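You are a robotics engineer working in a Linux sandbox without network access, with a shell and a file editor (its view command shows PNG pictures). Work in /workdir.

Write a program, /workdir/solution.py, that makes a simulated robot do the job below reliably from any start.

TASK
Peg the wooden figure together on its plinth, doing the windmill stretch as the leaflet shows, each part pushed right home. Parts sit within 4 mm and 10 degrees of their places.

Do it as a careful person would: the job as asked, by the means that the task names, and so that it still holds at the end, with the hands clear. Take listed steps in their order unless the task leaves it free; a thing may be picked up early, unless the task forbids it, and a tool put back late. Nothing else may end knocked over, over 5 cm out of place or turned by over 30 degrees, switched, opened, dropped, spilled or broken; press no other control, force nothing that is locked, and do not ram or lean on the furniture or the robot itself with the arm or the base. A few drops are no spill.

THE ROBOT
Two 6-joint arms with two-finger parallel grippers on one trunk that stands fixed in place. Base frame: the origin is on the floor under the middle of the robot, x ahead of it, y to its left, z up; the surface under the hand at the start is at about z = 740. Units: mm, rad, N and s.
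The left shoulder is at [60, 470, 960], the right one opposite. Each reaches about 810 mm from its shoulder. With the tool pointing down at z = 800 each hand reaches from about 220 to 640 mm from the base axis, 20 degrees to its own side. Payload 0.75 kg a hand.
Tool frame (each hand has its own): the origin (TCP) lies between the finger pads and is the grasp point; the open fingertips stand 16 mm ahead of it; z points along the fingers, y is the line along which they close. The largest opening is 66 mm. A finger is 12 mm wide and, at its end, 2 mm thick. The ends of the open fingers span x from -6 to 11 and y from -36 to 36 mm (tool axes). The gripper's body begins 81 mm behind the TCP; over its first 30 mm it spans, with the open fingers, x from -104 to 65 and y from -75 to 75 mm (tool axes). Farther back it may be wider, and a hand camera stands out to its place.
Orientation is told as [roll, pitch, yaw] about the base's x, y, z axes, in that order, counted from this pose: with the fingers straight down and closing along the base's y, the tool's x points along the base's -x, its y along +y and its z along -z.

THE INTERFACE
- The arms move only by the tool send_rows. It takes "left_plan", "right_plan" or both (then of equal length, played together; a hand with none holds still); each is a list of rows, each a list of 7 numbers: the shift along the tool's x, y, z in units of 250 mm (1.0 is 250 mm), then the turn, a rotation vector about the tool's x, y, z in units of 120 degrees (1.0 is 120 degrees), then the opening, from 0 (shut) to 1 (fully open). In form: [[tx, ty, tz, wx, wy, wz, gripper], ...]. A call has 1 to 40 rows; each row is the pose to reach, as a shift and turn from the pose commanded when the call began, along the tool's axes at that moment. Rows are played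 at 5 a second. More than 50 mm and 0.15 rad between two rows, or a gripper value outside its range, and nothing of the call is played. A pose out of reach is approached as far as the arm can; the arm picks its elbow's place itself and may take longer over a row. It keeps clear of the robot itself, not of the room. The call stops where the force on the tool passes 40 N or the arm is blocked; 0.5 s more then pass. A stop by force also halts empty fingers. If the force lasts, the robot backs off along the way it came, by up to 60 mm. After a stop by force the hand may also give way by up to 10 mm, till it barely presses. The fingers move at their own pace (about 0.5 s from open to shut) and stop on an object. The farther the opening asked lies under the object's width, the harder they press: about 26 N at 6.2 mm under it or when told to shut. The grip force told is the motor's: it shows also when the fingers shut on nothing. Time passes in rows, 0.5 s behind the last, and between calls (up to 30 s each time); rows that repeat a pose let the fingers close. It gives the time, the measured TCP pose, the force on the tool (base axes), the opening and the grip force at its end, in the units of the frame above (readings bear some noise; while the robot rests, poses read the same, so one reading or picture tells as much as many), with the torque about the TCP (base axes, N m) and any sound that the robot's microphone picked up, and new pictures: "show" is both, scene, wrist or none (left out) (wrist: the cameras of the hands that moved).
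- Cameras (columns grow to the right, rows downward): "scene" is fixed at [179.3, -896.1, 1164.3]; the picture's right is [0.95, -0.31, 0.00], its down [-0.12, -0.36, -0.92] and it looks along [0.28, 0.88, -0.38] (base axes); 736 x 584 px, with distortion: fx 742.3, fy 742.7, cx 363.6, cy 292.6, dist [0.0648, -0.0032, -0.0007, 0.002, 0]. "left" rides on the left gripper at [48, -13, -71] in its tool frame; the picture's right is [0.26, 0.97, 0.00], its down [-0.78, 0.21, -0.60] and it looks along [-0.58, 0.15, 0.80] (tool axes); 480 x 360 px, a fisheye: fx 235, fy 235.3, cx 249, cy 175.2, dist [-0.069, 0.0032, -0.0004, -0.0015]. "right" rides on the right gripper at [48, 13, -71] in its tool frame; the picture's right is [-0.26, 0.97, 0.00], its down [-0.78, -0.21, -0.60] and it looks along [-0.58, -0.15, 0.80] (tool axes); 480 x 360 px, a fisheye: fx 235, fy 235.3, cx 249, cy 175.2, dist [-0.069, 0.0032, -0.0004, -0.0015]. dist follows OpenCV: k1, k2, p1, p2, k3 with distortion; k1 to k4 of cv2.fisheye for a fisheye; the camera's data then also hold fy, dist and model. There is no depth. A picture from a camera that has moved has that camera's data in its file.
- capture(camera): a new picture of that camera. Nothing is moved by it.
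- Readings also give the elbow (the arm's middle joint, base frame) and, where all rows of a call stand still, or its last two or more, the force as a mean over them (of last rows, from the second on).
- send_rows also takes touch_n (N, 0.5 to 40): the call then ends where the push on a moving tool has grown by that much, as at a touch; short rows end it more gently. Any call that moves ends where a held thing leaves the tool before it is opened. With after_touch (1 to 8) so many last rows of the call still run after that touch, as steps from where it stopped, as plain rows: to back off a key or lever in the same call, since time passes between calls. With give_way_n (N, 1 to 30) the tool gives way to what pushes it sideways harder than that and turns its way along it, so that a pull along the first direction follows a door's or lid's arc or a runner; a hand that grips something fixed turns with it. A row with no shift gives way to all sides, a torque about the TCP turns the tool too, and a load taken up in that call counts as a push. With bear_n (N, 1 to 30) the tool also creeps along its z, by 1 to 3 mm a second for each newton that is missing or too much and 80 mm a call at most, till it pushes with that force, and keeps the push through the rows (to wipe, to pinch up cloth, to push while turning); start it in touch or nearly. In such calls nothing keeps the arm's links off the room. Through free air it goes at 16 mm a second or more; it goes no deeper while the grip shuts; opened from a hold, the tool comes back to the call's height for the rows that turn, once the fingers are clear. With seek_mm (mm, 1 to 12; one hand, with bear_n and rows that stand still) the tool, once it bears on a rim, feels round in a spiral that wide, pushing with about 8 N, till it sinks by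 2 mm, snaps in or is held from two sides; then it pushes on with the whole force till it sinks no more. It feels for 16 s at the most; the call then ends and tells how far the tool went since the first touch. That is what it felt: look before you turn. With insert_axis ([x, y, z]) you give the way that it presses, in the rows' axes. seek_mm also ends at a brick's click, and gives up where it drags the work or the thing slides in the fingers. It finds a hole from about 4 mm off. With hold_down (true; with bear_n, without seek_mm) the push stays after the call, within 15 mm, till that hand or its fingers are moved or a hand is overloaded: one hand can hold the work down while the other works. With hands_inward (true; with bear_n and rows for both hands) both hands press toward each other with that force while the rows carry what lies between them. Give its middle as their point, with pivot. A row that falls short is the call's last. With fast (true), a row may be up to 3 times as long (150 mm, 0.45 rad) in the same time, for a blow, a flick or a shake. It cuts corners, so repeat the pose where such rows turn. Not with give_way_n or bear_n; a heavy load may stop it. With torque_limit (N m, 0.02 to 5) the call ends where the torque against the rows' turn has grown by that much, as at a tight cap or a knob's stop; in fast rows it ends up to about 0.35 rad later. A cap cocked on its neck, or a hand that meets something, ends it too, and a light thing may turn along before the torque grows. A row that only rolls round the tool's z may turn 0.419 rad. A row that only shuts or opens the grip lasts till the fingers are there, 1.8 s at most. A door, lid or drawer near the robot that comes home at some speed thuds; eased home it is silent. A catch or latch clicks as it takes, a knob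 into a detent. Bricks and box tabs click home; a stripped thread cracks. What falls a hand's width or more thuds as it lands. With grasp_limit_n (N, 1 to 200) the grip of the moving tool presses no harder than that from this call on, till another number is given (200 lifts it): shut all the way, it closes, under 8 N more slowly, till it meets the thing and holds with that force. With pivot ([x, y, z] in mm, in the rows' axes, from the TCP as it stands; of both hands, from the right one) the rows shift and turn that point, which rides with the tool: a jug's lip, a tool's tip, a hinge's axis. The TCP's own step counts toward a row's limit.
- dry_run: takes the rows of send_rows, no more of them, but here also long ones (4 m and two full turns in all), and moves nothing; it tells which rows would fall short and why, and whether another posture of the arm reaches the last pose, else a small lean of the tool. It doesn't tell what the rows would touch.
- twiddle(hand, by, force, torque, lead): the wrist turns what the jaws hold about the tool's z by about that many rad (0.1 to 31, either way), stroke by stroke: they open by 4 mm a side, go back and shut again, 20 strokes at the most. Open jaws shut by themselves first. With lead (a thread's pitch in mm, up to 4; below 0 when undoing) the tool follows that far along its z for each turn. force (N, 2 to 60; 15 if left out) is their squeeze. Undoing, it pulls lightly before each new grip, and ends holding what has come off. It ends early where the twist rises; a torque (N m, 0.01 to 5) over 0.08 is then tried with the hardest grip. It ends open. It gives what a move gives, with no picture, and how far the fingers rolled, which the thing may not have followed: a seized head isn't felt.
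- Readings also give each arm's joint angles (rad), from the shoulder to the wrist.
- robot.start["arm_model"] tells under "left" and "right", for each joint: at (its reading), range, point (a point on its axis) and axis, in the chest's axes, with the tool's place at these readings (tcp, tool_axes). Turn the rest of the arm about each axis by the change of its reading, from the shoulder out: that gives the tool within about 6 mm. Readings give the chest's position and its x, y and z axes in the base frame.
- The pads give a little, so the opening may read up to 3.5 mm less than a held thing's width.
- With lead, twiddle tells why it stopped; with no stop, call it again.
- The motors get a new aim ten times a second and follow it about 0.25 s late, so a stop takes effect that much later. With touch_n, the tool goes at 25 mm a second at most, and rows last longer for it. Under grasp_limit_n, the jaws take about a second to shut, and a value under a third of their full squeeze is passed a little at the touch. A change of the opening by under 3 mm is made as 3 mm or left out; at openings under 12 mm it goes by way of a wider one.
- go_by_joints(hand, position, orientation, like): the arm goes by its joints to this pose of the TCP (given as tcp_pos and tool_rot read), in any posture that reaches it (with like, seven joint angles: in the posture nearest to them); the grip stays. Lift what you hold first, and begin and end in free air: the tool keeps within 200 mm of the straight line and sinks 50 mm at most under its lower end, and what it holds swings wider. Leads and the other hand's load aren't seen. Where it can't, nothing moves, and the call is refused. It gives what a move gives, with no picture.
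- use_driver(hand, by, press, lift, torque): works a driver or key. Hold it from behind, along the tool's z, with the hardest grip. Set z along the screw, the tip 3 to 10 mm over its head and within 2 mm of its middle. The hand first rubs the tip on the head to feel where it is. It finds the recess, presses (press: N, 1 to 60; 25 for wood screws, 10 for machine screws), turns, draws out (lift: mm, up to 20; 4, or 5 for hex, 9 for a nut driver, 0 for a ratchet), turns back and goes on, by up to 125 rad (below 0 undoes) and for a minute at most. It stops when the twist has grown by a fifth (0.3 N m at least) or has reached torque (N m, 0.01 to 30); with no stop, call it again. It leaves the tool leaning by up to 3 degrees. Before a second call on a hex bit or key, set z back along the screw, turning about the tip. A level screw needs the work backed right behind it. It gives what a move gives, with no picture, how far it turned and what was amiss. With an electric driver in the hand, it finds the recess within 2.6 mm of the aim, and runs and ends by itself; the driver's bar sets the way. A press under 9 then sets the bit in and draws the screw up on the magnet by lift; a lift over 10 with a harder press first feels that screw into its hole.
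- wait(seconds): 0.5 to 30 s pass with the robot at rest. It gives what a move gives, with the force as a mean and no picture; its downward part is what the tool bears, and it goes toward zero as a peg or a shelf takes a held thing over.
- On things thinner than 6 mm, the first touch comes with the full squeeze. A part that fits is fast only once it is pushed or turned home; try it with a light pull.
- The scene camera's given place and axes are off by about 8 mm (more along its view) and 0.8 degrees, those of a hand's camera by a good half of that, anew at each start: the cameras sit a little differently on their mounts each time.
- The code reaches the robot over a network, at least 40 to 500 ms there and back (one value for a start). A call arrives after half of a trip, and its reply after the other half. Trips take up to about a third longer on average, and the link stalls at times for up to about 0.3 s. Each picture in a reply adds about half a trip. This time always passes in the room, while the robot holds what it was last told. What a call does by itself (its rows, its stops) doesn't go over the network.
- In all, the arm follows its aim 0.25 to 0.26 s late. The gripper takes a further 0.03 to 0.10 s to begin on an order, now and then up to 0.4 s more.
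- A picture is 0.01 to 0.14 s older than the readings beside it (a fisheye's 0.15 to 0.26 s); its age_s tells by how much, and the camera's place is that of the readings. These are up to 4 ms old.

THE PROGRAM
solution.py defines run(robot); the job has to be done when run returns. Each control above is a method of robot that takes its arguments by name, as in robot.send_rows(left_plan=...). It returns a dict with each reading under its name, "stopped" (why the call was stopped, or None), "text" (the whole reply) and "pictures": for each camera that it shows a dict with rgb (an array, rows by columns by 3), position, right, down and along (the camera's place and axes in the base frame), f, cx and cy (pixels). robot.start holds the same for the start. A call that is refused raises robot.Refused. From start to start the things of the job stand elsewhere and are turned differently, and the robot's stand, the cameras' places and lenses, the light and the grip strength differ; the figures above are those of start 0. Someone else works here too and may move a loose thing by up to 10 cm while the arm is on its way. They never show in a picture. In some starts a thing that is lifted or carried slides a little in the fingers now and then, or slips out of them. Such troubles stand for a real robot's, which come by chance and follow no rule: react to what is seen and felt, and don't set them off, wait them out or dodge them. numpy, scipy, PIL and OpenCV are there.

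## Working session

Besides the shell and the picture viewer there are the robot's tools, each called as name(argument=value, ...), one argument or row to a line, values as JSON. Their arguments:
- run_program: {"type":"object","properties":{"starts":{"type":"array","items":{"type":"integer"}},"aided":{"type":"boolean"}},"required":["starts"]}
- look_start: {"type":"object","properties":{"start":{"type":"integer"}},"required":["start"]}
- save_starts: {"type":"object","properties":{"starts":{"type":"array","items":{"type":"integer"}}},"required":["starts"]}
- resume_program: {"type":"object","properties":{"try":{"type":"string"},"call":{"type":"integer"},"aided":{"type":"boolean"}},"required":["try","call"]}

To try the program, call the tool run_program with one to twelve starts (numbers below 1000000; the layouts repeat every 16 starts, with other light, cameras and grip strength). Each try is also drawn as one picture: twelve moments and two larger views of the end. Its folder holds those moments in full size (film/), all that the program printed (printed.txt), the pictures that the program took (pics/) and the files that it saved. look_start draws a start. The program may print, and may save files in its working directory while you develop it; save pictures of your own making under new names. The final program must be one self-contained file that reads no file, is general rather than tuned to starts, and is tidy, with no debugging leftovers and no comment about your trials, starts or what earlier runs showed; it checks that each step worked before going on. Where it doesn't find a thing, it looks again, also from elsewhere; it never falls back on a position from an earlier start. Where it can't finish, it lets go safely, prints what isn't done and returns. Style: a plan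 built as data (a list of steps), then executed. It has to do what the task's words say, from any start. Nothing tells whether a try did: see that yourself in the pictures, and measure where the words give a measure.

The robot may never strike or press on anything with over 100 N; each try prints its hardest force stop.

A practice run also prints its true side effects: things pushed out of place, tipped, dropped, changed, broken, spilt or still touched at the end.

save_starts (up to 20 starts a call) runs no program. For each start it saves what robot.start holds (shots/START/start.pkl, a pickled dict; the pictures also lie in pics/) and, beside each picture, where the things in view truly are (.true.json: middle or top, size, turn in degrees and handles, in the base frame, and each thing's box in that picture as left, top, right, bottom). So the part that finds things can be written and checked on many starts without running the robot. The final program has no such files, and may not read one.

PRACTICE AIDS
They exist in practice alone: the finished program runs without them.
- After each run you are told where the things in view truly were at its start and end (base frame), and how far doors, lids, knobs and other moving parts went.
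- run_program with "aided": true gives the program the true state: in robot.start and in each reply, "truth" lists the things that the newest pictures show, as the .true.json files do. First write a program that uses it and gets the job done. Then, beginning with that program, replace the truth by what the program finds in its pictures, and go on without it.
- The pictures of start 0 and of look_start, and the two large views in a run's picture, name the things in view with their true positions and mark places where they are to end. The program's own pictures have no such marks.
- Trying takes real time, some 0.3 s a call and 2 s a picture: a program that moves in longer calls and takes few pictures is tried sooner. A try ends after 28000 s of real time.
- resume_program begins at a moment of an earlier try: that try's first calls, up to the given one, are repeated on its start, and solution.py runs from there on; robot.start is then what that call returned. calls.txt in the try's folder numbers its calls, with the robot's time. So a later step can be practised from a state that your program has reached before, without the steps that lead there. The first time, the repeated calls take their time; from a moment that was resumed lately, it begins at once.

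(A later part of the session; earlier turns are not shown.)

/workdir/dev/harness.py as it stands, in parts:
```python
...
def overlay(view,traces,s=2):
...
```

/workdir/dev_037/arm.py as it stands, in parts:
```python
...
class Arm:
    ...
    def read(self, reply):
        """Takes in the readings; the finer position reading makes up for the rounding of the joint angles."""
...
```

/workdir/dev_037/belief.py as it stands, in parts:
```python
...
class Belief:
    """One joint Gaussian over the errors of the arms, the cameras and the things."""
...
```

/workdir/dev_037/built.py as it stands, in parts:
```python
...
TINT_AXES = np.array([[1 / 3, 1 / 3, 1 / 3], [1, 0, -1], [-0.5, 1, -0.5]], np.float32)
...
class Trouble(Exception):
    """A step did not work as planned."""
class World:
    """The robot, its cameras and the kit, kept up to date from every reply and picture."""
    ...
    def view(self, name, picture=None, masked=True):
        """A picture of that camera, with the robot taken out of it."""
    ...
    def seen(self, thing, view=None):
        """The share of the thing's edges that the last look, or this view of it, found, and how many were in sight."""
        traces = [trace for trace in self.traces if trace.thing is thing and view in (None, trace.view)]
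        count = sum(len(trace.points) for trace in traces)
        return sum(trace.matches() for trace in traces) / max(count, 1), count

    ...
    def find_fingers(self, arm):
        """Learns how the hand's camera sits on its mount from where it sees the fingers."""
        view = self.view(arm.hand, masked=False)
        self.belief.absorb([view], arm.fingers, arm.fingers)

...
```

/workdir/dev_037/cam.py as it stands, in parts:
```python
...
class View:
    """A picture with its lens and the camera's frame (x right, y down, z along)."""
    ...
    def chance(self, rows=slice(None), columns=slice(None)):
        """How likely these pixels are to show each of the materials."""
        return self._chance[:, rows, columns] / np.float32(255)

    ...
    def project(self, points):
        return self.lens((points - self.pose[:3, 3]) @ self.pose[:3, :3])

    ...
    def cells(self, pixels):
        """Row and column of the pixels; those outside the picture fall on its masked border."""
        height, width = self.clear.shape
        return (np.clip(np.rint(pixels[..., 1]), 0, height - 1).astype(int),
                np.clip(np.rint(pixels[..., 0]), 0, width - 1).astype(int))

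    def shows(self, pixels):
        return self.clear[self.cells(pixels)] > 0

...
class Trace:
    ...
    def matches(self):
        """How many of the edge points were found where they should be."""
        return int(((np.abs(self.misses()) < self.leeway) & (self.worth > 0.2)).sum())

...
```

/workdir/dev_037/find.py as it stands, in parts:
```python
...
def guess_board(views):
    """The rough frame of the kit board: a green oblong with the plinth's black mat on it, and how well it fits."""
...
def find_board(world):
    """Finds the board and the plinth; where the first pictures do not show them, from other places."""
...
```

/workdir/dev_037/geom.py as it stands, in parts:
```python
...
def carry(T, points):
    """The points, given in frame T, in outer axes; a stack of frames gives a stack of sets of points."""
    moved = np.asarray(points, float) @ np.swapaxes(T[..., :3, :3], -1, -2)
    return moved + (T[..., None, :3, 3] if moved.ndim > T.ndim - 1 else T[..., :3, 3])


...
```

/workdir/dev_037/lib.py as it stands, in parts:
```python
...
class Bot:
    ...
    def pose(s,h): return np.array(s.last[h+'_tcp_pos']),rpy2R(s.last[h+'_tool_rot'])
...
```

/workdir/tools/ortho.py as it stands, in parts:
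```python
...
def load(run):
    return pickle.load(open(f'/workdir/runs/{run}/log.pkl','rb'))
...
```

```bash
cd /workdir; cat dev/arm.py dev/geom.py
```

```text
from belief import *

# ---------------------------------------------------------------- the arms

UPPER_ARM, UPPER_ARM_BEND, FOREARM, HAND_LENGTH = 305.85, 0.196, 300.0, 199.74
FULL_OPENING, EMPTY = 66.0, 3.0
JOINT_SIGNS = {'left': np.array([-1, 1, 1, -1, 1, -1]), 'right': np.ones(6)}
# One posture family, kept off the straight elbow and the straight wrist.
JOINT_LOW, JOINT_HIGH = np.array([[-2.9, -1.3, 0.58, -2.85, 0.25, -2.9], [2.9, 1.15, 2.85, 2.85, 2.05, 2.9]])
# How far friction lets each joint trail its aim.
PLAY = np.array([0.002, 0.018, 0.008, 0.004, 0.003, 0.005])
# How hard each joint pushes, in N mm for each radian that it trails.
STIFFNESS = np.array([130, 250, 300, 38, 85, 10]) * 1000.0
# The weight moment, in N m, above which the shoulder hardly lifts.
LIFT_LIMIT = 11.3


def linkage(q):
    """Tool frame, elbow, wrist and joint axes for joint angles, counted from the shoulder."""
    q = np.moveaxis(np.asarray(q, float), -1, 0)
    waist = rot_z(q[0])
    elbow = (waist @ rot_y(q[1] + UPPER_ARM_BEND))[..., 2] * UPPER_ARM
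    forearm = waist @ rot_y(q[1] + q[2]) @ rot_z(q[3])
    wrist = elbow + forearm[..., 2] * FOREARM
    R = forearm @ rot_y(q[4]) @ rot_z(q[5])
    axes = [waist[..., 2], waist[..., 1], waist[..., 1], forearm[..., 2], forearm[..., 1], R[..., 2]]
    return frame(wrist + R[..., 2] * HAND_LENGTH, R), elbow, wrist, axes


def linkage_angles(tool):
    """The joint angles that give these tool frames, counted from the shoulder; NaN out of reach."""
    x, y, z = np.moveaxis(tool[..., :3, 3] - tool[..., :3, 2] * HAND_LENGTH, -1, 0)
    far = np.sqrt(x * x + y * y + z * z)
    with np.errstate(invalid='ignore'):
        rise = np.arccos((UPPER_ARM ** 2 + far ** 2 - FOREARM ** 2) / (2 * UPPER_ARM * far))
        bend = np.arccos((far ** 2 - UPPER_ARM ** 2 - FOREARM ** 2) / (2 * UPPER_ARM * FOREARM))
    waist, shoulder = np.arctan2(y, x), np.arctan2(np.hypot(x, y), z) - rise - UPPER_ARM_BEND
    elbow = bend + UPPER_ARM_BEND
    M = np.swapaxes(rot_z(waist) @ rot_y(shoulder + elbow), -1, -2) @ tool[..., :3, :3]
    return np.stack([waist, shoulder, elbow, np.arctan2(M[..., 1, 2], M[..., 0, 2]),
                     np.arccos(np.clip(M[..., 2, 2], -1, 1)), np.arctan2(M[..., 2, 1], -M[..., 2, 0])], -1)


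def joint_slopes(q):
    """How each joint nudges the tool."""
    tool, elbow, wrist, axes = linkage(q)
    points = np.array([np.zeros(3), np.zeros(3), elbow, elbow, wrist, wrist])
    return np.c_[np.cross(axes, tool[:3, 3] - points), axes].T


def joint_margin(q):
    """How far the joints stay inside their range; negative outside it or out of reach."""
    return np.nan_to_num(np.minimum(q - JOINT_LOW, JOINT_HIGH - q), nan=-9).min(-1)


def overload(q, kind):
    """By how much the arm's weight, with such a part in the hand, passes what the shoulder lifts."""
    mass, slope = MASSES.get(kind, 0.05), q[..., 1] + q[..., 2]
    hand = np.sin(slope) * np.cos(q[..., 4]) + np.cos(slope) * np.sin(q[..., 4]) * np.cos(q[..., 3])
    moment = ((2.275 + mass) * UPPER_ARM * np.sin(q[..., 1] + UPPER_ARM_BEND) + (1.416 + mass) * FOREARM * np.sin(slope)
              + (0.428 + mass) * HAND_LENGTH * hand)
    return np.maximum(0, 9.81e-3 * moment - LIFT_LIMIT)


def stride(a, b):
    """The way from one frame to another, in millimetres of shift and radians of turn."""
    step = gap(b, a)
    return np.linalg.norm(step[:3]), np.linalg.norm(step[3:])


def subdivided(path, mm, rad):
    """The joint path after its first point, in steps of at most this much shift and turn of the tool."""
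    steps = []
    for a, b in zip(path[:-1], path[1:]):
        tools = linkage(np.linspace(a, b, 7))[0]
        shift, angle = 6 * np.max([stride(*pair) for pair in zip(tools[:-1], tools[1:])], 0)
        count = int(np.ceil(max(shift / mm, angle / rad, np.abs(b - a).max() / (1.5 * rad), 1e-6)))
        steps.extend(np.linspace(a, b, count + 1)[1:])
    return np.array(steps)


def balls_in(x, y, z, radius):
    """Balls that fill a box."""
    spans = [np.linspace(a + radius, b - radius, int(np.ceil((b - a - 2 * radius) / (1.3 * radius))) + 1)
             for a, b in (x, y, z)]
    centres = np.stack(np.meshgrid(*spans), -1).reshape(-1, 3)
    return np.c_[centres, np.full(len(centres), 1.15 * radius)]


def thinned(points, spacing):
    return points[np.unique(np.rint(points / spacing), axis=0, return_index=True)[1]]


PALM = np.concatenate([balls_in((-24, 26), (-76, 76), (-100, -74), 13), balls_in((24, 64), (-24, 24), (-90, -68), 11),
                       balls_in((-104, 20), (-24, 24), (-137, -89), 24), balls_in((-32, 32), (-32, 32), (-225, -120), 32)])
FINGER = thinned(SHAPES['finger +'].points, 7)


def hand_balls(opening):
    finger = np.c_[FINGER + (0, opening / 2, 0), np.zeros(len(FINGER))]
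    return np.concatenate([PALM, finger, finger * (1, -1, 1, 1)])


class Arm:
    """An arm with what is known of its errors: joint zeros, the shoulder's shift and lean, and a local rest."""

    LASTING = np.array([0.02, 0.02, 0.02, 0.045, 0.045, 0.045, 6, 6, 6, 0.008, 0.008])
    LOCAL = doubt(0.8, 0.002)

    def __init__(self, belief, hand, start):
        self.belief, self.hand = belief, hand
        self.side = 1 if hand == 'left' else -1
        self.shoulder = start['chest position'] + np.array(start['arm_model'][hand]['point'][1])
        self.errors, self.slack = np.zeros(17), np.zeros(6)
        self.slots = belief.enrol(self, np.r_[self.LASTING, self.LOCAL])
        self.fingers = [Thing(belief, kind, np.eye(4), carrier=self) for kind in ('finger +', 'finger -')]
        self.q, self.parked, self.opening_asked = None, None, FULL_OPENING
        # The part in the fingers, and what it still stands on.
        self.held = self.taken_from = None
        self.read(start)
        told = shifted(linkage(self.q)[0], self.shoulder)
        self.camera = Thing(belief, 'camera', inverse(told) @ told_pose(start['pictures'][hand]), doubt(3, 0.007), self)

    def read(self, reply):
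        """Takes in the readings; the finer position reading makes up for the rounding of the joint angles."""
        q = np.delete(reply[self.hand + '_joint angles'], 2) * JOINT_SIGNS[self.hand]
        miss = reply[self.hand + '_tcp_pos'] - self.shoulder - linkage(q)[0][:3, 3]
        J = joint_slopes(q)[:3]
        q = q + J.T @ np.linalg.solve(J @ J.T + 150 ** 2 * np.eye(3), miss)
        if self.q is not None:
            shift, angle = stride(linkage(self.q)[0], linkage(q)[0])
            share = np.exp(-(shift + 200 * angle) / 150)
            self.errors[11:] *= share
            self.belief.fade(slice(self.slots.stop - 6, self.slots.stop), share,
                             self.LOCAL * np.sqrt(1.02 - share ** 2))
        self.q, self.opening = q, reply[self.hand + '_gripper_width']
        self.force = np.array(reply.get(self.hand + '_mean force', reply[self.hand + '_wrist_force']))
        for finger, side in zip(self.fingers, (1, -1)):
            finger.place = frame([0, side * self.opening / 2, 0])
        self.correct(0)

    def correct(self, step):
        self.errors += step
        self.base = frame(self.shoulder + self.errors[6:9], turn([*self.errors[9:11], 0]))
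        self.pose = self.pose_at(self.q)

    def jacobian(self):
        J = np.zeros((6, len(self.belief.covariance)))
        whole = lever(self.pose[:3, 3] - self.base[:3, 3])
        J[:, self.slots] = np.c_[joint_slopes(self.q + self.errors[:6]), whole[:, :5], np.eye(6)]
        return J

    def pose_at(self, q):
        return nudged(self.base @ linkage(q + self.errors[:6])[0], self.errors[11:])

    def joints_for(self, tool):
        return linkage_angles(inverse(self.base) @ nudged(tool, -self.errors[11:])) - self.errors[:6]

    def joints_near(self, tool, shoulder, stiffness=15):
        """The posture with this shoulder angle that comes nearest to a tool frame, above all at the held part's hole."""
        at = np.zeros(3) if self.held is None else carry(self.held.place, mouth_of(self.held.kind))
        q = np.r_[self.q[0], shoulder, self.q[2:]]
        for _ in range(4):
            pose = self.pose_at(q)
            weights = doubt(1, stiffness)[:, None] * lever(tool[:3, :3] @ at)
            J = weights @ joint_slopes(q + self.errors[:6]) * (1, 0, 1, 1, 1, 1)
            q = q + np.linalg.solve(J.T @ J + 10 ** 2 * np.eye(6), J.T @ weights @ gap(tool, pose))
        return q

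    def balls(self, q, opening):
        """Centres and radii of balls that cover the hand and the links, for each posture."""
        _, elbow, wrist, _ = linkage(q + self.errors[:6])
        t = np.linspace(0, 1, 8)[:, None]
        links = np.concatenate([wrist[:, None] * (1 - t) + elbow[:, None] * t, elbow[:, None] * t], 1)
        hand = hand_balls(opening)
        return (np.concatenate([carry(self.base, links), carry(self.pose_at(q), hand[:, :3])], 1),
                np.r_[np.full(16, 42.0), hand[:, 3]])

    def aims(self, path):
        """The aims that lead the joints along a path in spite of their play, the present aim first."""
        at, aims = self.q, [self.q + self.slack]
        for q in path:
            moves = np.abs(q - at) > 0.0006
            self.slack = np.where(moves, PLAY * np.sign(q - at), self.slack)
            at = np.where(moves, q, at)
            aims.append(at + self.slack)
        return np.array(aims)

    def strain(self, force):
        """How far the joints' aims must lead for the tool to push with this force."""
        return joint_slopes(self.q)[:3].T @ force / STIFFNESS

    def rows(self, start, aims):
        steps = inverse(linkage(start)[0]) @ linkage(aims)[0]
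        return [[*(step[:3, 3] / 250), *(turn_of(step) / np.radians(120)), self.opening_asked / FULL_OPENING]
                for step in steps]
import copy

import cv2
import numpy as np
from scipy import ndimage
from scipy.sparse.csgraph import dijkstra
from scipy.spatial.distance import cdist
from scipy.spatial.transform import Rotation


# ---------------------------------------------------------------- frames

def unit(v):
    v = np.asarray(v, float)
    return v / np.maximum(np.linalg.norm(v, axis=-1, keepdims=True), 1e-12)


def slant(v):
    """The angle between a unit vector and the vertical."""
    return np.arctan2(np.hypot(v[0], v[1]), v[2])


def turn(vector):
    return cv2.Rodrigues(np.asarray(vector, float))[0]


def turn_of(R):
    return Rotation.from_matrix(R[:3, :3]).as_rotvec()


def spun(angle, i, j):
    """The rotations by these angles that take axis i toward axis j."""
    R = np.zeros(np.shape(angle) + (3, 3))
    R[..., 3 - i - j, 3 - i - j] = 1
    R[..., i, i] = R[..., j, j] = np.cos(angle)
    R[..., j, i], R[..., i, j] = np.sin(angle), -np.sin(angle)
    return R


def rot_x(angle):
    return spun(angle, 1, 2)


def rot_y(angle):
    return spun(angle, 2, 0)


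def rot_z(angle):
    return spun(angle, 0, 1)


def frame(p=(0, 0, 0), R=np.eye(3)):
    T = np.zeros(np.broadcast_shapes(np.shape(p)[:-1], np.shape(R)[:-2]) + (4, 4))
    T[..., :3, :3], T[..., :3, 3], T[..., 3, 3] = R, p, 1
    return T


def inverse(T):
    return np.linalg.inv(T)


def carry(T, points):
    """The points, given in frame T, in outer axes; a stack of frames gives a stack of sets of points."""
    moved = np.asarray(points, float) @ np.swapaxes(T[..., :3, :3], -1, -2)
    return moved + (T[..., None, :3, 3] if moved.ndim > T.ndim - 1 else T[..., :3, 3])


def shifted(T, shift):
    return frame(T[..., :3, 3] + shift, T[..., :3, :3])


def nudged(T, step):
    """T shifted by step[:3] and turned about its own origin by step[3:], in outer axes."""
    return frame(T[..., :3, 3] + step[:3], turn(step[3:]) @ T[..., :3, :3])


def gap(T, S):
    """The step that nudges S into T."""
    return np.r_[T[:3, 3] - S[:3, 3], turn_of(T[:3, :3] @ S[:3, :3].T)]


def lever(arm):
    """Turns the nudge of a frame into the nudge of another that rides on it this far away."""
    A = np.eye(6)
    A[:3, 3:] = np.cross(np.eye(3), arm).T
    return A


# ---------------------------------------------------------------- shapes

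GREEN, WHITE, WOOD, BLACK, BLUE, NAVY, BROWN, HAIR = range(8)


def oval(a, b, power=2.0, at=(0, 0), count=32):
    t = np.arange(count) * 2 * np.pi / count
    c, s = np.cos(t), np.sin(t)
    r = (np.abs(c) ** power + np.abs(s) ** power) ** (-1 / power)
    return np.c_[at[0] + a * r * c, at[1] + b * r * s]


def oblong(a, b, at=(0, 0)):
    return np.array([[a, b], [-a, b], [-a, -b], [a, -b]], float) + at


class Loft:
    """A solid through flat outlines stacked along the z of its own frame."""

    def __init__(self, levels, outlines, colours, place=np.eye(4)):
        self.levels, self.outlines = np.array(levels, float), np.array(outlines, float)
        self.colours = np.broadcast_to(colours, len(levels) - 1)
        self.place = place


def lathe(profile, colours, place=np.eye(4), count=32):
    return Loft([z for z, _ in profile], [oval(r, r, count=count) for _, r in profile], colours, place)


def block(a, b, low, high, colour, at=(0, 0)):
    return Loft([low, high], [oblong(a, b, at)] * 2, colour)


def spread(a, b, spacing):
    """Points along the segments a-b, and the segment that each belongs to."""
    n = np.maximum(1, np.round(np.linalg.norm(b - a, axis=1) / spacing)).astype(int)
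    index = np.repeat(np.arange(len(a)), n)
    t = (np.arange(len(index)) - np.repeat(np.cumsum(n) - n, n) + 0.5) / n[index]
    return a[index] + (b - a)[index] * t[:, None], index


class Shape:
    """A union of lofts, as edge samples and a distance grid; a face seen at a lesser angle than grazing does not show."""

    def __init__(self, lofts, spacing=2.0, cell=1.0, grazing=0.0):
        self.lofts, self.cell, self.grazing = lofts, cell, grazing
        a, b, normals, colours = (np.concatenate(x) for x in zip(*map(self._edges, lofts)))
        self.points, index = spread(a, b, spacing)
        self.normals, self.colours, self.tangents = normals[index], colours[index], unit(b - a)[index]
        self.low, self.high = a.min(0), a.max(0)
        self.centre = (self.low + self.high) / 2
        self.radius = np.linalg.norm(a - self.centre, axis=1).max()
        self._grid = None

    @staticmethod
    def _edges(loft):
        m, k = loft.outlines.shape[:2]
        ring = np.dstack([loft.outlines, np.repeat(loft.levels[:, None], k, 1)])
        after = np.roll(ring, -1, 1)
        side = unit(np.cross(after[1:] - ring[:-1], ring[1:] - after[:-1]))
        cap = np.tile([0, 0, 1.0], (1, k, 1))
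        faces = np.concatenate([-cap, side, cap])
        paint = np.repeat(np.r_[loft.colours[0], loft.colours, loft.colours[-1]][:, None], k, 1)
        a = np.concatenate([ring, ring[:-1]]).reshape(-1, 3)
        b = np.concatenate([after, ring[1:]]).reshape(-1, 3)
        normals = np.stack([np.concatenate([faces[:-1], np.roll(side, 1, 1)]),
                            np.concatenate([faces[1:], side])], 2).reshape(-1, 2, 3)
        colours = np.stack([np.concatenate([paint[:-1], paint[1:-1]]),
                            np.concatenate([paint[1:], paint[1:-1]])], 2).reshape(-1, 2)
        return carry(loft.place, a), carry(loft.place, b), normals @ loft.place[:3, :3].T, colours

    def _build_grid(self):
        self.corner = self.low - 12 * self.cell
        size = np.ceil((self.high - self.low) / self.cell).astype(int) + 25
        solid = np.zeros(size, bool)
        for loft in self.lofts:
            ends = (self._edges(loft)[0] - self.corner) / self.cell
            cells = np.mgrid[tuple(slice(int(a), int(b) + 2) for a, b in zip(ends.min(0), ends.max(0)))].reshape(3, -1)
            p = carry(inverse(loft.place), cells.T * self.cell + self.corner)
            inside = (p[:, 2] >= loft.levels[0]) & (p[:, 2] <= loft.levels[-1])
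            corners = loft.outlines.transpose(1, 2, 0)
            x0, y0 = (np.interp(p[:, 2], loft.levels, c) for c in corners[-1])
            for corner in corners:
                x1, y1 = (np.interp(p[:, 2], loft.levels, c) for c in corner)
                inside &= (x1 - x0) * (p[:, 1] - y0) >= (y1 - y0) * (p[:, 0] - x0)
                x0, y0 = x1, y1
            solid[tuple(cells[:, inside])] = True
        self._grid = np.float32(ndimage.distance_transform_edt(~solid) - 0.5) * self.cell
        self._grid[solid] = (0.5 - ndimage.distance_transform_edt(solid)[solid]) * self.cell

    def distance(self, points):
        """Signed distance of points (own frame) from the surface; rough when far outside."""
        if self._grid is None:
            self._build_grid()
        at = (points - self.corner) / self.cell
        held = np.clip(at, 0, np.array(self._grid.shape) - 1)
        i = np.rint(held).astype(int)
        return self._grid[i[..., 0], i[..., 1], i[..., 2]] + np.linalg.norm(at - held, axis=-1) * self.cell * 0.7

    def specks(self, count):
        """About this many points spread over the visible surface, with their normals and colours."""
        normals = unit(self.normals.sum(1))
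        bare = np.flatnonzero((self.distance(self.points + 2.5 * normals) > 0.5) & (self.colours[:, 0] == self.colours[:, 1]))
        chosen, far = [], np.full(len(bare), np.inf)
        for _ in range(count):
            chosen.append(bare[np.argmax(far)])
            far = np.minimum(far, np.linalg.norm(self.points[bare] - self.points[chosen[-1]], axis=1))
        return self.points[chosen], normals[chosen], self.colours[chosen, 0]

    def hides(self, points, eye, depth=0.4):
        """Which points (own frame) this shape hides from the eye."""
        ray = eye - points
        length = np.linalg.norm(ray, axis=1)
        ray = ray / length[:, None]
        with np.errstate(divide='ignore', invalid='ignore'):
            t0, t1 = (self.low - points) / ray, (self.high - points) / ray
        enter = np.maximum(np.nanmax(np.minimum(t0, t1), 1), 1.5 * self.cell)
        leave = np.minimum(np.nanmin(np.maximum(t0, t1), 1), length)
        hidden = np.zeros(len(points), bool)
        live = np.flatnonzero(enter < leave)
        t = enter[live]
        while len(live):
            d = self.distance(points[live] + ray[live] * t[:, None])
            hit = d < -depth * self.cell
            hidden[live[hit]] = True
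            t = t + np.maximum(d, 1.5 * self.cell)
            go_on = ~hit & (t < leave[live])
            live, t = live[go_on], t[go_on]
        return hidden

    def outline(self, eye):
        """Edge samples that show as an outline or a change of colour from the eye (own frame).

        Gives their indices, the way across each edge, and the colours behind and beyond it (-1: anything).
        """
        ray = unit(eye - self.points)
        facing = np.einsum('nij,nj->ni', self.normals, ray) - self.grazing
        rim = facing[:, 0] * facing[:, 1] < 0
        seam = (facing > 0.12 - self.grazing).all(1) & (self.colours[:, 0] != self.colours[:, 1])
        i = np.flatnonzero(rim | seam)
        facing, normals, rim = facing[i], self.normals[i], rim[i]
        across = unit(np.cross(self.tangents[i], ray[i]))
        outward = np.einsum('nij,ni->nj', normals, np.abs(facing[:, ::-1]))
        onward = np.cross(normals[:, 1], self.tangents[i])
        across *= np.sign(np.einsum('ni,ni->n', across, np.where(rim[:, None], outward, onward)))[:, None]
        behind = np.where(rim & (facing[:, 1] > 0), self.colours[i, 1], self.colours[i, 0])
        return i, across, behind, np.where(rim, -1, self.colours[i, 1])
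```

```bash
cd /workdir; cat shots/88/pics/000_scene.true.json | head -c 2500; echo; cat > tools/boardtest.py <<'E'
"""boardtest.py STARTS: first registration on saved starts."""
import sys,glob,pickle,time,json; sys.path[:0]=['/workdir/dev']
from harness import *
args=[a for a in sys.argv[1:] if a!='ov']
for n in args or sorted(os.listdir('/workdir/shots'),key=int):
    start=pickle.load(open(f'/workdir/shots/{n}/start.pkl','rb'))
    true={t['name']:t for t in json.load(open(f'/workdir/shots/{n}/pics/000_scene.true.json'))} if 1 else 0
    class R:
        def capture(s,camera): return {'pictures':{camera:start['pictures'][camera]}}
        def send_rows(s,**k): raise Trouble('moves')
    r=R(); r.start=start; w=World(r); t0=time.time(); out=[]
    wrap_=View.__init__
    def init(v,p,*a): wrap_(v,p,*a); v.picture=p
    View.__init__=init
    old=Belief.absorb; last=[]
    def ab(s,views,*a,**k): tr=old(s,views,*a,**k); last[:]=[views,tr]; return tr
    Belief.absorb=ab
    for a in w.arms.values():
        w.find_fingers(a); out.append('%s %.2f %s'%(a.hand[0],sum(t.matches() for t in last[1])/sum(len(t.points) for t in last[1]),''))
        if 'ov' in sys.argv: cv2.imwrite(f'/tmp/b_{n}_{a.hand}.png',overlay(last[0][0],last[1],2)[...,::-1])
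    try: v=find_board(w)
    except Trouble as e: print(n,e); continue
    finally: Belief.absorb=old; View.__init__=wrap_
    if 'ov' in sys.argv: cv2.imwrite(f'/tmp/b_{n}_scene.png',overlay(last[0][0],w.traces,1)[...,::-1])
    c=np.array(true['weighted plinth']['centre'])
    print(n,*out,'board %.2f plinth %.2f'%(w.seen(w.board)[0],w.seen(w.plinth)[0]),w.plinth.pose[:2,3]-c[:2],'%.0fs'%(time.time()-t0),flush=True)
E
python3 tools/boardtest.py 2>&1 | tail -40
```

```text
{"time_s": 0.0, "things": [{"name": "toy shoe", "centre": [443.0, -335.0, 766.0], "size": [30.0, 62.0, 35.0], "yaw": 42.0, "tilt": 0, "foot_top_z": [749.0, 784.0], "box": [421, 400, 457, 439]}, {"name": "toy shoe", "centre": [328.0, -414.0, 766.0], "size": [30.0, 62.0, 35.0], "yaw": 110.0, "tilt": 0, "foot_top_z": [749.0, 784.0], "box": [368, 470, 419, 515]}, {"name": "figure shin", "centre": [353.0, 108.0, 787.0], "size": [31.0, 31.0, 77.0], "yaw": -46.0, "tilt": 0, "foot_top_z": [749.0, 826.0], "box": [253, 273, 272, 317]}, {"name": "figure shin", "centre": [361.0, -343.0, 787.0], "size": [31.0, 31.0, 77.0], "yaw": -69.0, "tilt": 0, "foot_top_z": [749.0, 826.0], "box": [376, 388, 404, 456]}, {"name": "figure thigh", "centre": [462.0, 113.0, 789.0], "size": [41.0, 41.0, 81.0], "yaw": -156.0, "tilt": 0, "foot_top_z": [749.0, 830.0], "box": [308, 262, 331, 307]}, {"name": "figure thigh", "centre": [425.0, -412.0, 789.0], "size": [41.0, 41.0, 81.0], "yaw": 147.0, "tilt": 0, "foot_top_z": [749.0, 830.0], "box": [456, 401, 497, 478]}, {"name": "hip block", "centre": [615.0, -322.0, 771.0], "size": [112.0, 48.0, 45.0], "yaw": -84.0, "tilt": 0, "foot_top_z": [749.0, 794.0], "box": [516, 356, 596, 414]}, {"name": "pegged arm", "centre": [600.0, 90.0, 821.0], "size": [27.0, 27.0, 145.0], "yaw": -90.0, "tilt":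 0, "foot_top_z": [749.0, 894.0], "box": [387, 221, 401, 263]}, {"name": "figure trunk", "centre": [548.0, 0.0, 807.0], "size": [84.0, 169.0, 117.0], "yaw": -90.0, "tilt": 0, "foot_top_z": [749.0, 866.0], "box": [346, 254, 445, 325]}, {"name": "wristband arm", "centre": [610.0, -430.0, 813.0], "size": [26.0, 26.0, 128.0], "yaw": -90.0, "tilt": 0, "foot_top_z": [749.0, 877.0], "box": [604, 333, 643, 443]}, {"name": "figure head", "centre": [524.0, -298.0, 780.0], "size": [43.0, 43.0, 62.0], "yaw": -74.0, "tilt": 0, "foot_top_z": [749.0, 811.0], "box": [469, 355, 503, 404]}, {"name": "weighted plinth", "centre": [460.0, -175.0, 763.0], "size": [150.0, 190.0, 29.0], "yaw": -90.0, "tilt": 0, "foot_top_z": [749.0, 778.0], "box": [314, 330, 478, 408]}, {"name": "figure kit board", "centre": [485.0, -175.0, 778.0], "size": [600.0, 340.0, 76.0], "yaw": -90.0, "tilt": 0, "foot_top_z": [740.0, 816.0], "box": [239, 285, 680, 552]}]}
Traceback (most recent call last):
  File "/workdir/tools/boardtest.py", line 7, in <module>
    true={t['name']:t for t in json.load(open(f'/workdir/shots/{n}/pics/000_scene.true.json'))} if 1 else 0
          ~^^^^^^^^
TypeError: string indices must be integers, not 'str'
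```

```bash
cd /workdir; sed -i "s/.true.json'))} if 1 else 0/.true.json'))['things']}/" tools/boardtest.py; python3 tools/boardtest.py 2>&1 | tail -40
```

```text
0 l 0.59  r 0.76  board 0.54 plinth 0.75 [8.3 4.2] 3s
1 l 0.68  r 0.66  board 0.67 plinth 0.72 [  2.8 -10.8] 2s
2 l 0.78  r 0.82  board 0.63 plinth 0.74 [-3.5  6.7] 2s
Traceback (most recent call last):
  File "/workdir/tools/boardtest.py", line 25, in <module>
    c=np.array(true['weighted plinth']['centre'])
               ~~~~^^^^^^^^^^^^^^^^^^^
KeyError: 'weighted plinth'
```

save_starts(
  starts=[1019,1020,1021,1022,1023,1024,1025,1026,1027,1028,1029,1030,1031,1032,1033,1034,1035,1036,1037,1038],
)

```text
shots/1019: start.pkl, pics/000_scene.true.json, pics/000_right.true.json, pics/000_left.true.json
shots/1020: start.pkl, pics/000_scene.true.json, pics/000_right.true.json, pics/000_left.true.json
shots/1021: start.pkl, pics/000_scene.true.json, pics/000_right.true.json, pics/000_left.true.json
shots/1022: start.pkl, pics/000_scene.true.json, pics/000_right.true.json, pics/000_left.true.json
shots/1023: start.pkl, pics/000_scene.true.json, pics/000_right.true.json, pics/000_left.true.json
shots/1024: start.pkl, pics/000_scene.true.json, pics/000_right.true.json, pics/000_left.true.json
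shots/1025: start.pkl, pics/000_scene.true.json, pics/000_right.true.json, pics/000_left.true.json
shots/1026: start.pkl, pics/000_scene.true.json, pics/000_right.true.json, pics/000_left.true.json
shots/1027: start.pkl, pics/000_scene.true.json, pics/000_right.true.json, pics/000_left.true.json
shots/1028: start.pkl, pics/000_scene.true.json, pics/000_right.true.json, pics/000_left.true.json
shots/1029: start.pkl, pics/000_scene.true.json, pics/000_right.true.json, pics/000_left.true.json
shots/1030: start.pkl, pics/000_scene.true.json, pics/000_right.true.json, pics/000_left.true.json
shots/1031: start.pkl, pics/000_scene.true.json, pics/000_right.true.json, pics/000_left.true.json
shots/1032: start.pkl, pics/000_scene.true.json, pics/000_right.true.json, pics/000_left.true.json
shots/1033: start.pkl, pics/000_scene.true.json, pics/000_right.true.json, pics/000_left.true.json
shots/1034: start.pkl, pics/000_scene.true.json, pics/000_right.true.json, pics/000_left.true.json
shots/1035: start.pkl, pics/000_scene.true.json, pics/000_right.true.json, pics/000_left.true.json
shots/1036: start.pkl, pics/000_scene.true.json, pics/000_right.true.json, pics/000_left.true.json
shots/1037: start.pkl, pics/000_scene.true.json, pics/000_right.true.json, pics/000_left.true.json
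shots/1038: start.pkl, pics/000_scene.true.json, pics/000_right.true.json, pics/000_left.true.json
```

```bash
cd /workdir; python3 - <<'E'
import re
s=open('tools/boardtest.py').read()
s=s.replace("c=np.array(true['weighted plinth']['centre'])","c=np.array([(410,-125),(510,-125),(410,-175),(510,-125),(460,-125),(460,25),(510,-75),(460,-75),(460,-175),(460,-75),(460,-75),(410,-175),(460,-75),(410,-175),(410,-125),(460,-125)][int(n)%16])")
open('tools/boardtest.py','w').write(s)
E
python3 tools/boardtest.py 2>&1 | tail -60
```

```text
0 l 0.59  r 0.76  board 0.54 plinth 0.75 [8.3 4.2] 3s
1 l 0.68  r 0.66  board 0.67 plinth 0.72 [  2.8 -10.8] 2s
2 l 0.78  r 0.82  board 0.63 plinth 0.74 [-3.5  6.7] 2s
3 l 0.75  r 0.83  board 0.76 plinth 0.69 [-8.1  4.8] 2s
4 l 0.77  r 0.70  board 0.62 plinth 0.75 [4.8 5.3] 2s
5 l 0.70  r 0.41  board 0.66 plinth 0.76 [ 6.8 -0.8] 2s
6 l 0.58  r 0.50  board 0.61 plinth 0.69 [ 7.7 -1.6] 2s
7 l 0.79  r 0.73  board 0.61 plinth 0.45 [ 0.9 -1.4] 2s
8 l 0.55  r 0.72  board 0.72 plinth 0.77 [0.7 2.7] 2s
9 l 0.34  r 0.80  board 0.75 plinth 0.50 [15.4  5.3] 2s
10 l 0.79  r 0.58  board 0.73 plinth 0.67 [ 2.6 11.6] 2s
11 l 0.74  r 0.72  board 0.61 plinth 0.69 [-0.6  8.4] 2s
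12 l 0.75  r 0.72  board 0.60 plinth 0.47 [-18.6   6.3] 2s
13 l 0.72  r 0.82  board 0.61 plinth 0.80 [-1.3  7.5] 2s
14 l 0.68  r 0.76  board 0.78 plinth 0.50 [  7.1 -10.9] 2s
15 l 0.63  r 0.65  board 0.63 plinth 0.73 [5.  1.7] 2s
88 l 0.04  r 0.56  board 0.05 plinth 0.19 [-32.2 -69.9] 2s
1000 l 0.71  r 0.44  board 0.73 plinth 0.72 [-4.6 -2.2] 2s
1001 l 0.61  r 0.59  board 0.56 plinth 0.75 [ 1.9 -2. ] 2s
1002 l 0.75  r 0.73  board 0.74 plinth 0.72 [0.1 2. ] 2s
1003 l 0.76  r 0.77  board 0.62 plinth 0.76 [-10.4  13.7] 2s
1004 l 0.73  r 0.53  board 0.73 plinth 0.48 [ 3.1 -3.4] 2s
1005 l 0.75  r 0.66  board 0.47 plinth 0.71 [14.4 -1.8] 2s
1006 l 0.67  r 0.81  board 0.81 plinth 0.49 [ -3.2 -20.5] 2s
1007 l 0.69  r 0.84  board 0.68 plinth 0.56 [-8.9 -3.9] 2s
1008 l 0.74  r 0.63  board 0.64 plinth 0.76 [13.2  4.2] 2s
1009 l 0.75  r 0.65  board 0.56 plinth 0.78 [ 2.3 -0. ] 2s
1010 l 0.79  r 0.77  board 0.25 plinth 0.74 [ -0.4 -13.6] 2s
1011 l 0.58  r 0.75  board 0.67 plinth 0.86 [ 3.1 -3. ] 2s
1012 l 0.59  r 0.66  board 0.63 plinth 0.69 [-2.2 -1.4] 2s
1013 l 0.67  r 0.89  board 0.56 plinth 0.69 [-2.8 -0.8] 2s
1014 l 0.71  r 0.80  board 0.61 plinth 0.67 [  9.3 -10.2] 2s
1015 l 0.75  r 0.62  board 0.70 plinth 0.66 [12.4  0.2] 2s
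1016 l 0.71  r 0.61  board 0.69 plinth 0.68 [-9.3 -2.8] 2s
1017 l 0.73  r 0.67  board 0.56 plinth 0.77 [-4.1 13.4] 2s
1018 l 0.81  r 0.67  board 0.71 plinth 0.77 [-7.7 -2.8] 2s
1019 l 0.01  r 0.86  board 0.57 plinth 0.75 [4.3 3.5] 2s
1020 l 0.48  r 0.68  board 0.48 plinth 0.63 [11.4 -1.6] 2s
1021 l 0.66  r 0.78  board 0.54 plinth 0.77 [ 7.2 12.8] 2s
1022 l 0.72  r 0.67  board 0.83 plinth 0.46 [ 1.2 -4.4] 2s
1023 l 0.70  r 0.55  board 0.68 plinth 0.74 [-6.8  5.3] 2s
1024 l 0.57  r 0.78  board 0.71 plinth 0.65 [-3.7 -5.3] 2s
1025 l 0.66  r 0.65  board 0.62 plinth 0.68 [ 9.7 12.8] 2s
1026 l 0.75  r 0.71  board 0.77 plinth 0.81 [-9.5  1.3] 2s
1027 l 0.65  r 0.63  board 0.65 plinth 0.90 [-8.1  6.3] 2s
1028 l 0.71  r 0.66  board 0.74 plinth 0.81 [ 5.5 -7.2] 2s
1029 l 0.56  r 0.67  board 0.72 plinth 0.69 [ 14.8 -12.6] 2s
1030 l 0.75  r 0.47  board 0.61 plinth 0.65 [11.5  6.6] 2s
1031 l 0.71  r 0.66  board 0.64 plinth 0.70 [-1.1  2.2] 2s
1032 l 0.71  r 0.58  board 0.68 plinth 0.72 [ 7.4 -6.8] 2s
1033 l 0.74  r 0.59  board 0.60 plinth 0.71 [-9.8 -4.1] 2s
1034 l 0.62  r 0.66  board 0.62 plinth 0.68 [11.3  6.9] 2s
1035 l 0.03  r 0.66  board 0.55 plinth 0.71 [13.4  7.6] 2s
1036 l 0.73  r 0.72  board 0.59 plinth 0.69 [-2.1 -5.7] 2s
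1037 l 0.62  r 0.75  board 0.49 plinth 0.78 [ -4.3 -13. ] 2s
1038 l 0.86  r 0.67  board 0.73 plinth 0.72 [6.6 6.7] 1s
```

```bash
cd /workdir; cat > /tmp/cl.py <<'E'
import sys,pickle; sys.path[:0]=['/workdir/dev']
from harness import *
PAL=np.array([(0,200,0),(255,255,255),(230,180,90),(0,0,0),(0,120,255),(20,20,140),(140,60,20),(90,40,90)],np.float32)
ims=[]
for n in sys.argv[1:]:
    start=pickle.load(open(f'/workdir/shots/{n}/start.pkl','rb'))
    class R: pass
    r=R(); r.start=start; w=World(r)
    views=[w.view(k,start['pictures'][k]) for k in w.cameras]
    print(n,[np.round(v.green,3).tolist() for v in views],guess_board(views)[0],guess_board(views)[1][:2,3],guess_board(views[-1:])[1][:2,3])
    row=[]
    for v,k in zip(views,w.cameras):
        c=v.chance(); im=np.tensordot(c,PAL,(0,0))+(1-c.sum(0))[...,None]*128
        row+=[cv2.resize(np.asarray(start['pictures'][k]['rgb']),(480,360)),cv2.resize(im.astype(np.uint8),(480,360))]
    ims.append(np.vstack([np.hstack(row[0::2]),np.hstack(row[1::2])]))
cv2.imwrite('/workdir/view/m.png',np.vstack(ims)[...,::-1])
E
python3 /tmp/cl.py 88 1010
```

```text
88 [[4.5929999351501465, 0.0989999994635582, 0.03099999949336052], [4.943999767303467, 0.009999999776482582, 0.11999999731779099], [5.038000106811523, 0.05000000074505806, 0.05900000035762787]] 0.43394764492822857 [ 460. -200.] [664. 190.]
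1010 [[4.605999946594238, -0.08799999952316284, 0.13300000131130219], [4.686999797821045, 0.08100000023841858, 0.12999999523162842], [4.39900016784668, 0.04600000008940697, 0.13300000131130219]] 0.7183244221905011 [ 400. -188.] [ 412. -188.]
```

View /workdir/view/m.png

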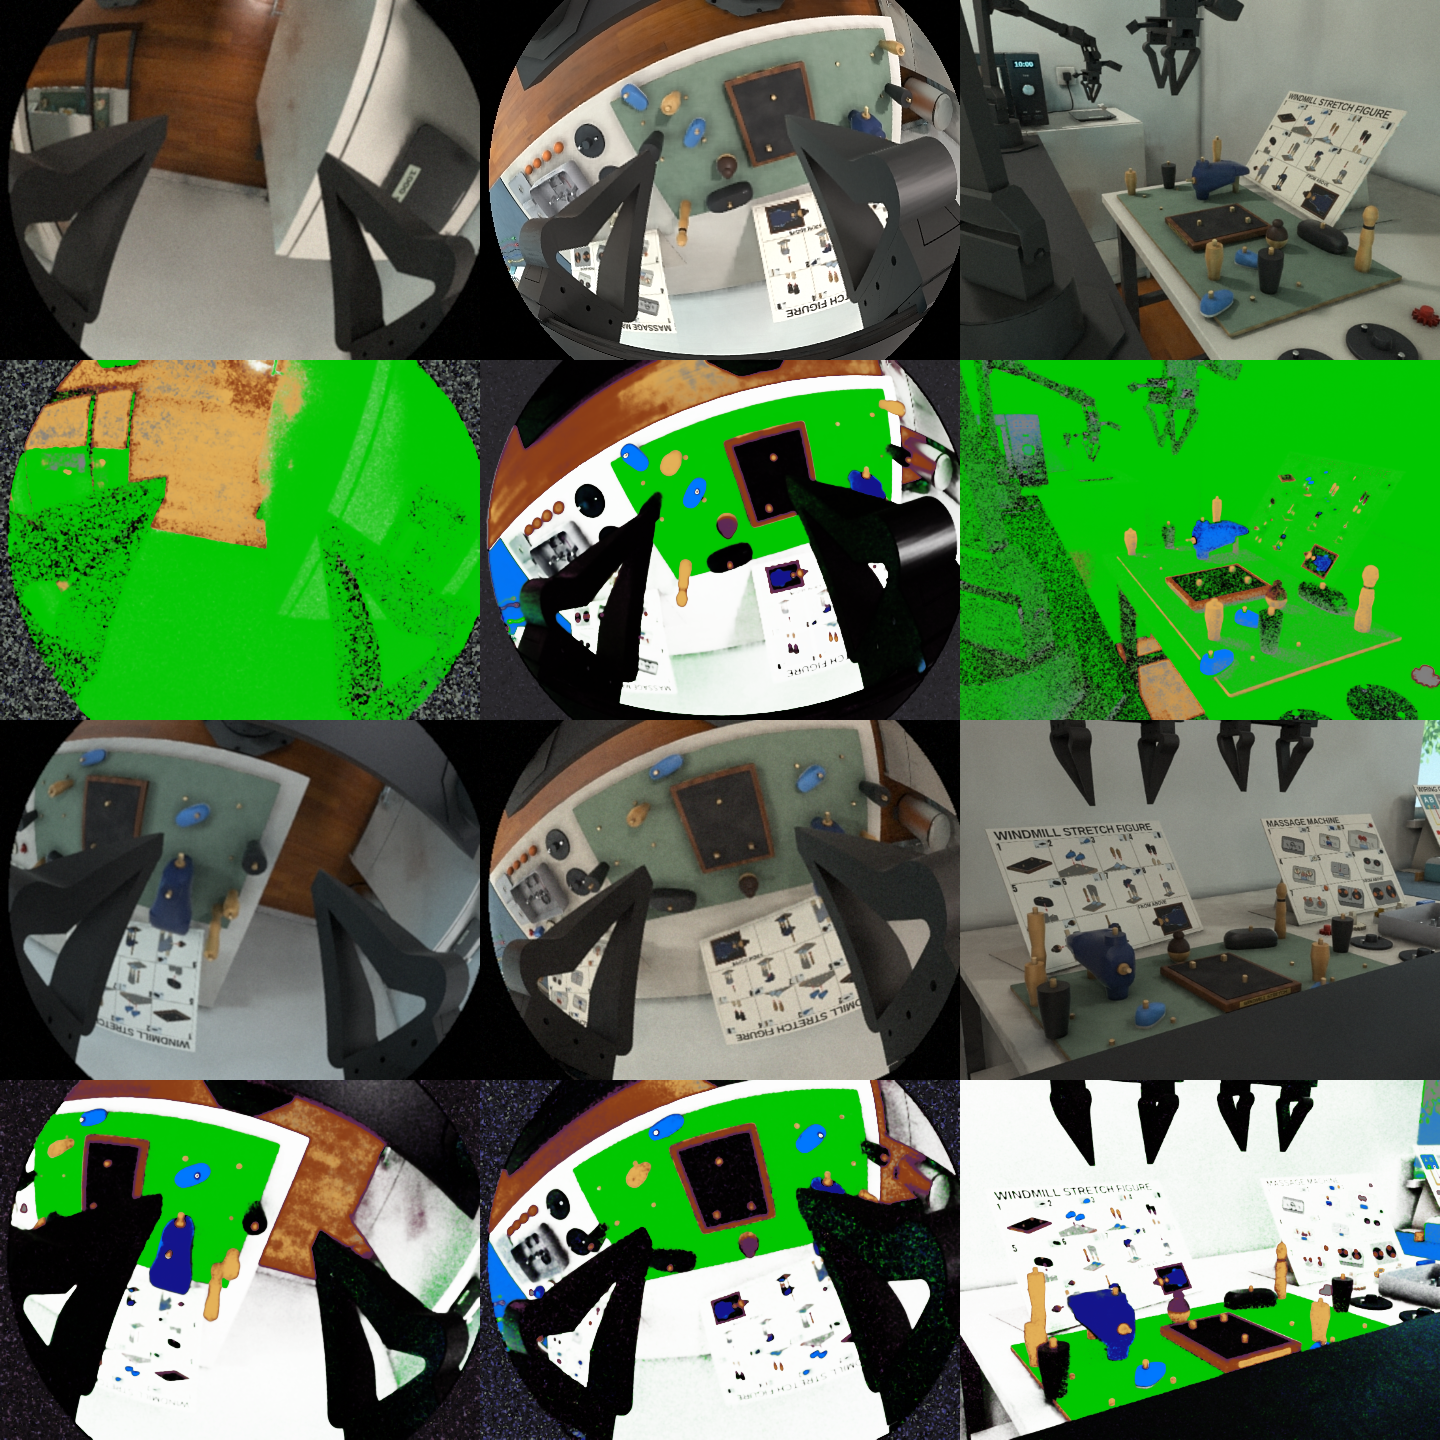

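```bash
cd /workdir; cat > /tmp/gt.py <<'E'
import sys,pickle,glob; sys.path[:0]=['/workdir/dev']
from harness import *
rows=[]
gx,gy=np.meshgrid(np.arange(-135,186,6),np.arange(-290,291,6)); P=np.c_[gx.ravel(),gy.ravel(),0*gx.ravel()]; P=P[(np.abs(P[:,0])>110)|(np.abs(P[:,1])>90)]
for d in sorted(glob.glob('/workdir/runs/03[3-7]_*')):
    if d.endswith('88'): continue
    V=[]
    with open(d+'/views.pkl','rb') as f:
        while f.peek(1) and len(V)<12: V.append(pickle.load(f))
    out={}
    for v in V[2:]:
        p=dict(v['picture']); p['rgb']=cv2.imdecode(np.frombuffer(p['rgb'],np.uint8),1)
        class C: pose=v['pose']
        w=View(p,C); clear=np.unpackbits(v['clear'])[:w.clear.size].reshape(w.clear.shape); w.clear=clear
        px=w.project(carry(v['things'][0][1],P)); px=px[w.shows(px)]
        t=np.log(w.smooth+10)@TINT_AXES.T
        g=np.median(t[w.cells(px)],0)
        pool=t[::2,::2][clear[::2,::2]>0]; n=g+(0.45,.08,-.11)
        for _ in range(4): n=np.median(pool[(np.abs(pool-n)<(1,.1,.03)).all(1)],0)
        out.setdefault(v['camera'],[]).append(np.r_[g,n-g])
    for k,x in out.items(): rows.append(np.median(x,0)); 
    print(d[-7:],*[np.round(np.median(x,0),2).tolist()+[round(float(np.ptp(np.array(x)[:,0])),2)] for x in out.values()])
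rows=np.array(rows); np.set_printoptions(precision=3); print(rows.mean(0),rows.std(0),rows.min(0),rows.max(0))
E
python3 /tmp/gt.py 2>&1 | tail -8
```

```text
Traceback (most recent call last):
  File "/tmp/gt.py", line 8, in <module>
    with open(d+'/views.pkl','rb') as f:
         ~~~~^^^^^^^^^^^^^^^^^^^^^
FileNotFoundError: [Errno 2] No such file or directory: '/workdir/runs/033_start49/views.pkl'
```

```bash
cd /workdir; sed -i "s/    if d.endswith('88'): continue/    if d.endswith('88') or not os.path.exists(d+'\/views.pkl'): continue/" /tmp/gt.py; python3 /tmp/gt.py 2>&1 | tail -8
```

```text
start70 [4.610000133514404, 0.07999999821186066, 0.12999999523162842, 0.41999998688697815, 0.05999999865889549, -0.10999999940395355, 0.04] [4.75, 0.05000000074505806, 0.14000000059604645, 0.5600000023841858, 0.019999999552965164, -0.10999999940395355, 0.26] [4.829999923706055, 0.05000000074505806, 0.14000000059604645, 0.4699999988079071, 0.03999999910593033, -0.10999999940395355, 0.06]
start71 [4.460000038146973, -0.07999999821186066, 0.10000000149011612, 0.36000001430511475, 0.03999999910593033, -0.10999999940395355, 0.05] [4.630000114440918, -0.029999999329447746, 0.10000000149011612, 0.6000000238418579, 0.07000000029802322, -0.10000000149011612, 0.1] [4.599999904632568, -0.019999999552965164, 0.10000000149011612, 0.4699999988079071, 0.07999999821186066, -0.10999999940395355, 0.08]
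start73 [4.650000095367432, 0.09000000357627869, 0.15000000596046448, 0.4300000071525574, 0.07999999821186066, -0.10999999940395355, 0.16] [4.659999847412109, 0.09000000357627869, 0.15000000596046448, 0.4300000071525574, 0.07000000029802322, -0.10999999940395355, 0.11] [4.840000152587891, -0.009999999776482582, 0.1599999964237213, 0.4300000071525574, 0.05000000074505806, -0.10999999940395355, 0.19]
start74 [4.409999847412109, 0.009999999776482582, 0.12999999523162842, 0.5199999809265137, 0.019999999552965164, -0.10000000149011612, 0.0] [4.480000019073486, 0.07000000029802322, 0.11999999731779099, 0.550000011920929, 0.09000000357627869, -0.10999999940395355, 0.02] [4.570000171661377, -0.0, 0.12999999523162842, 0.46000000834465027, 0.05000000074505806, -0.10999999940395355, 0.11]
start76 [4.610000133514404, -0.019999999552965164, 0.10999999940395355, 0.36000001430511475, 0.05999999865889549, -0.10999999940395355, 0.02] [4.599999904632568, 0.05999999865889549, 0.11999999731779099, 0.4699999988079071, 0.07000000029802322, -0.10000000149011612, 0.22] [4.760000228881836, -0.009999999776482582, 0.11999999731779099, 0.41999998688697815, 0.05999999865889549, -0.10000000149011612, 0.18]
start79 [4.539999961853027, 0.15000000596046448, 0.10999999940395355, 0.5199999809265137, 0.07999999821186066, -0.10000000149011612, 0.11] [4.789999961853027, 0.17000000178813934, 0.11999999731779099, 0.550000011920929, 0.03999999910593033, -0.10000000149011612, 0.1] [4.949999809265137, 0.10999999940395355, 0.11999999731779099, 0.4300000071525574, 0.019999999552965164, -0.10000000149011612, 0.18]
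start83 [4.510000228881836, 0.18000000715255737, 0.12999999523162842, 0.36000001430511475, 0.05000000074505806, -0.10000000149011612, 0.05] [4.820000171661377, 0.18000000715255737, 0.14000000059604645, 0.4000000059604645, 0.03999999910593033, -0.10999999940395355, 0.13] [4.820000171661377, 0.12999999523162842, 0.1599999964237213, 0.38999998569488525, 0.03999999910593033, -0.10999999940395355, 0.1]
[ 4.668  0.074  0.128  0.448  0.05  -0.104] [0.137 0.063 0.015 0.07  0.022 0.004] [ 4.41  -0.078  0.097  0.286 -0.044 -0.112] [ 4.974  0.227  0.158  0.602  0.085 -0.096]
```

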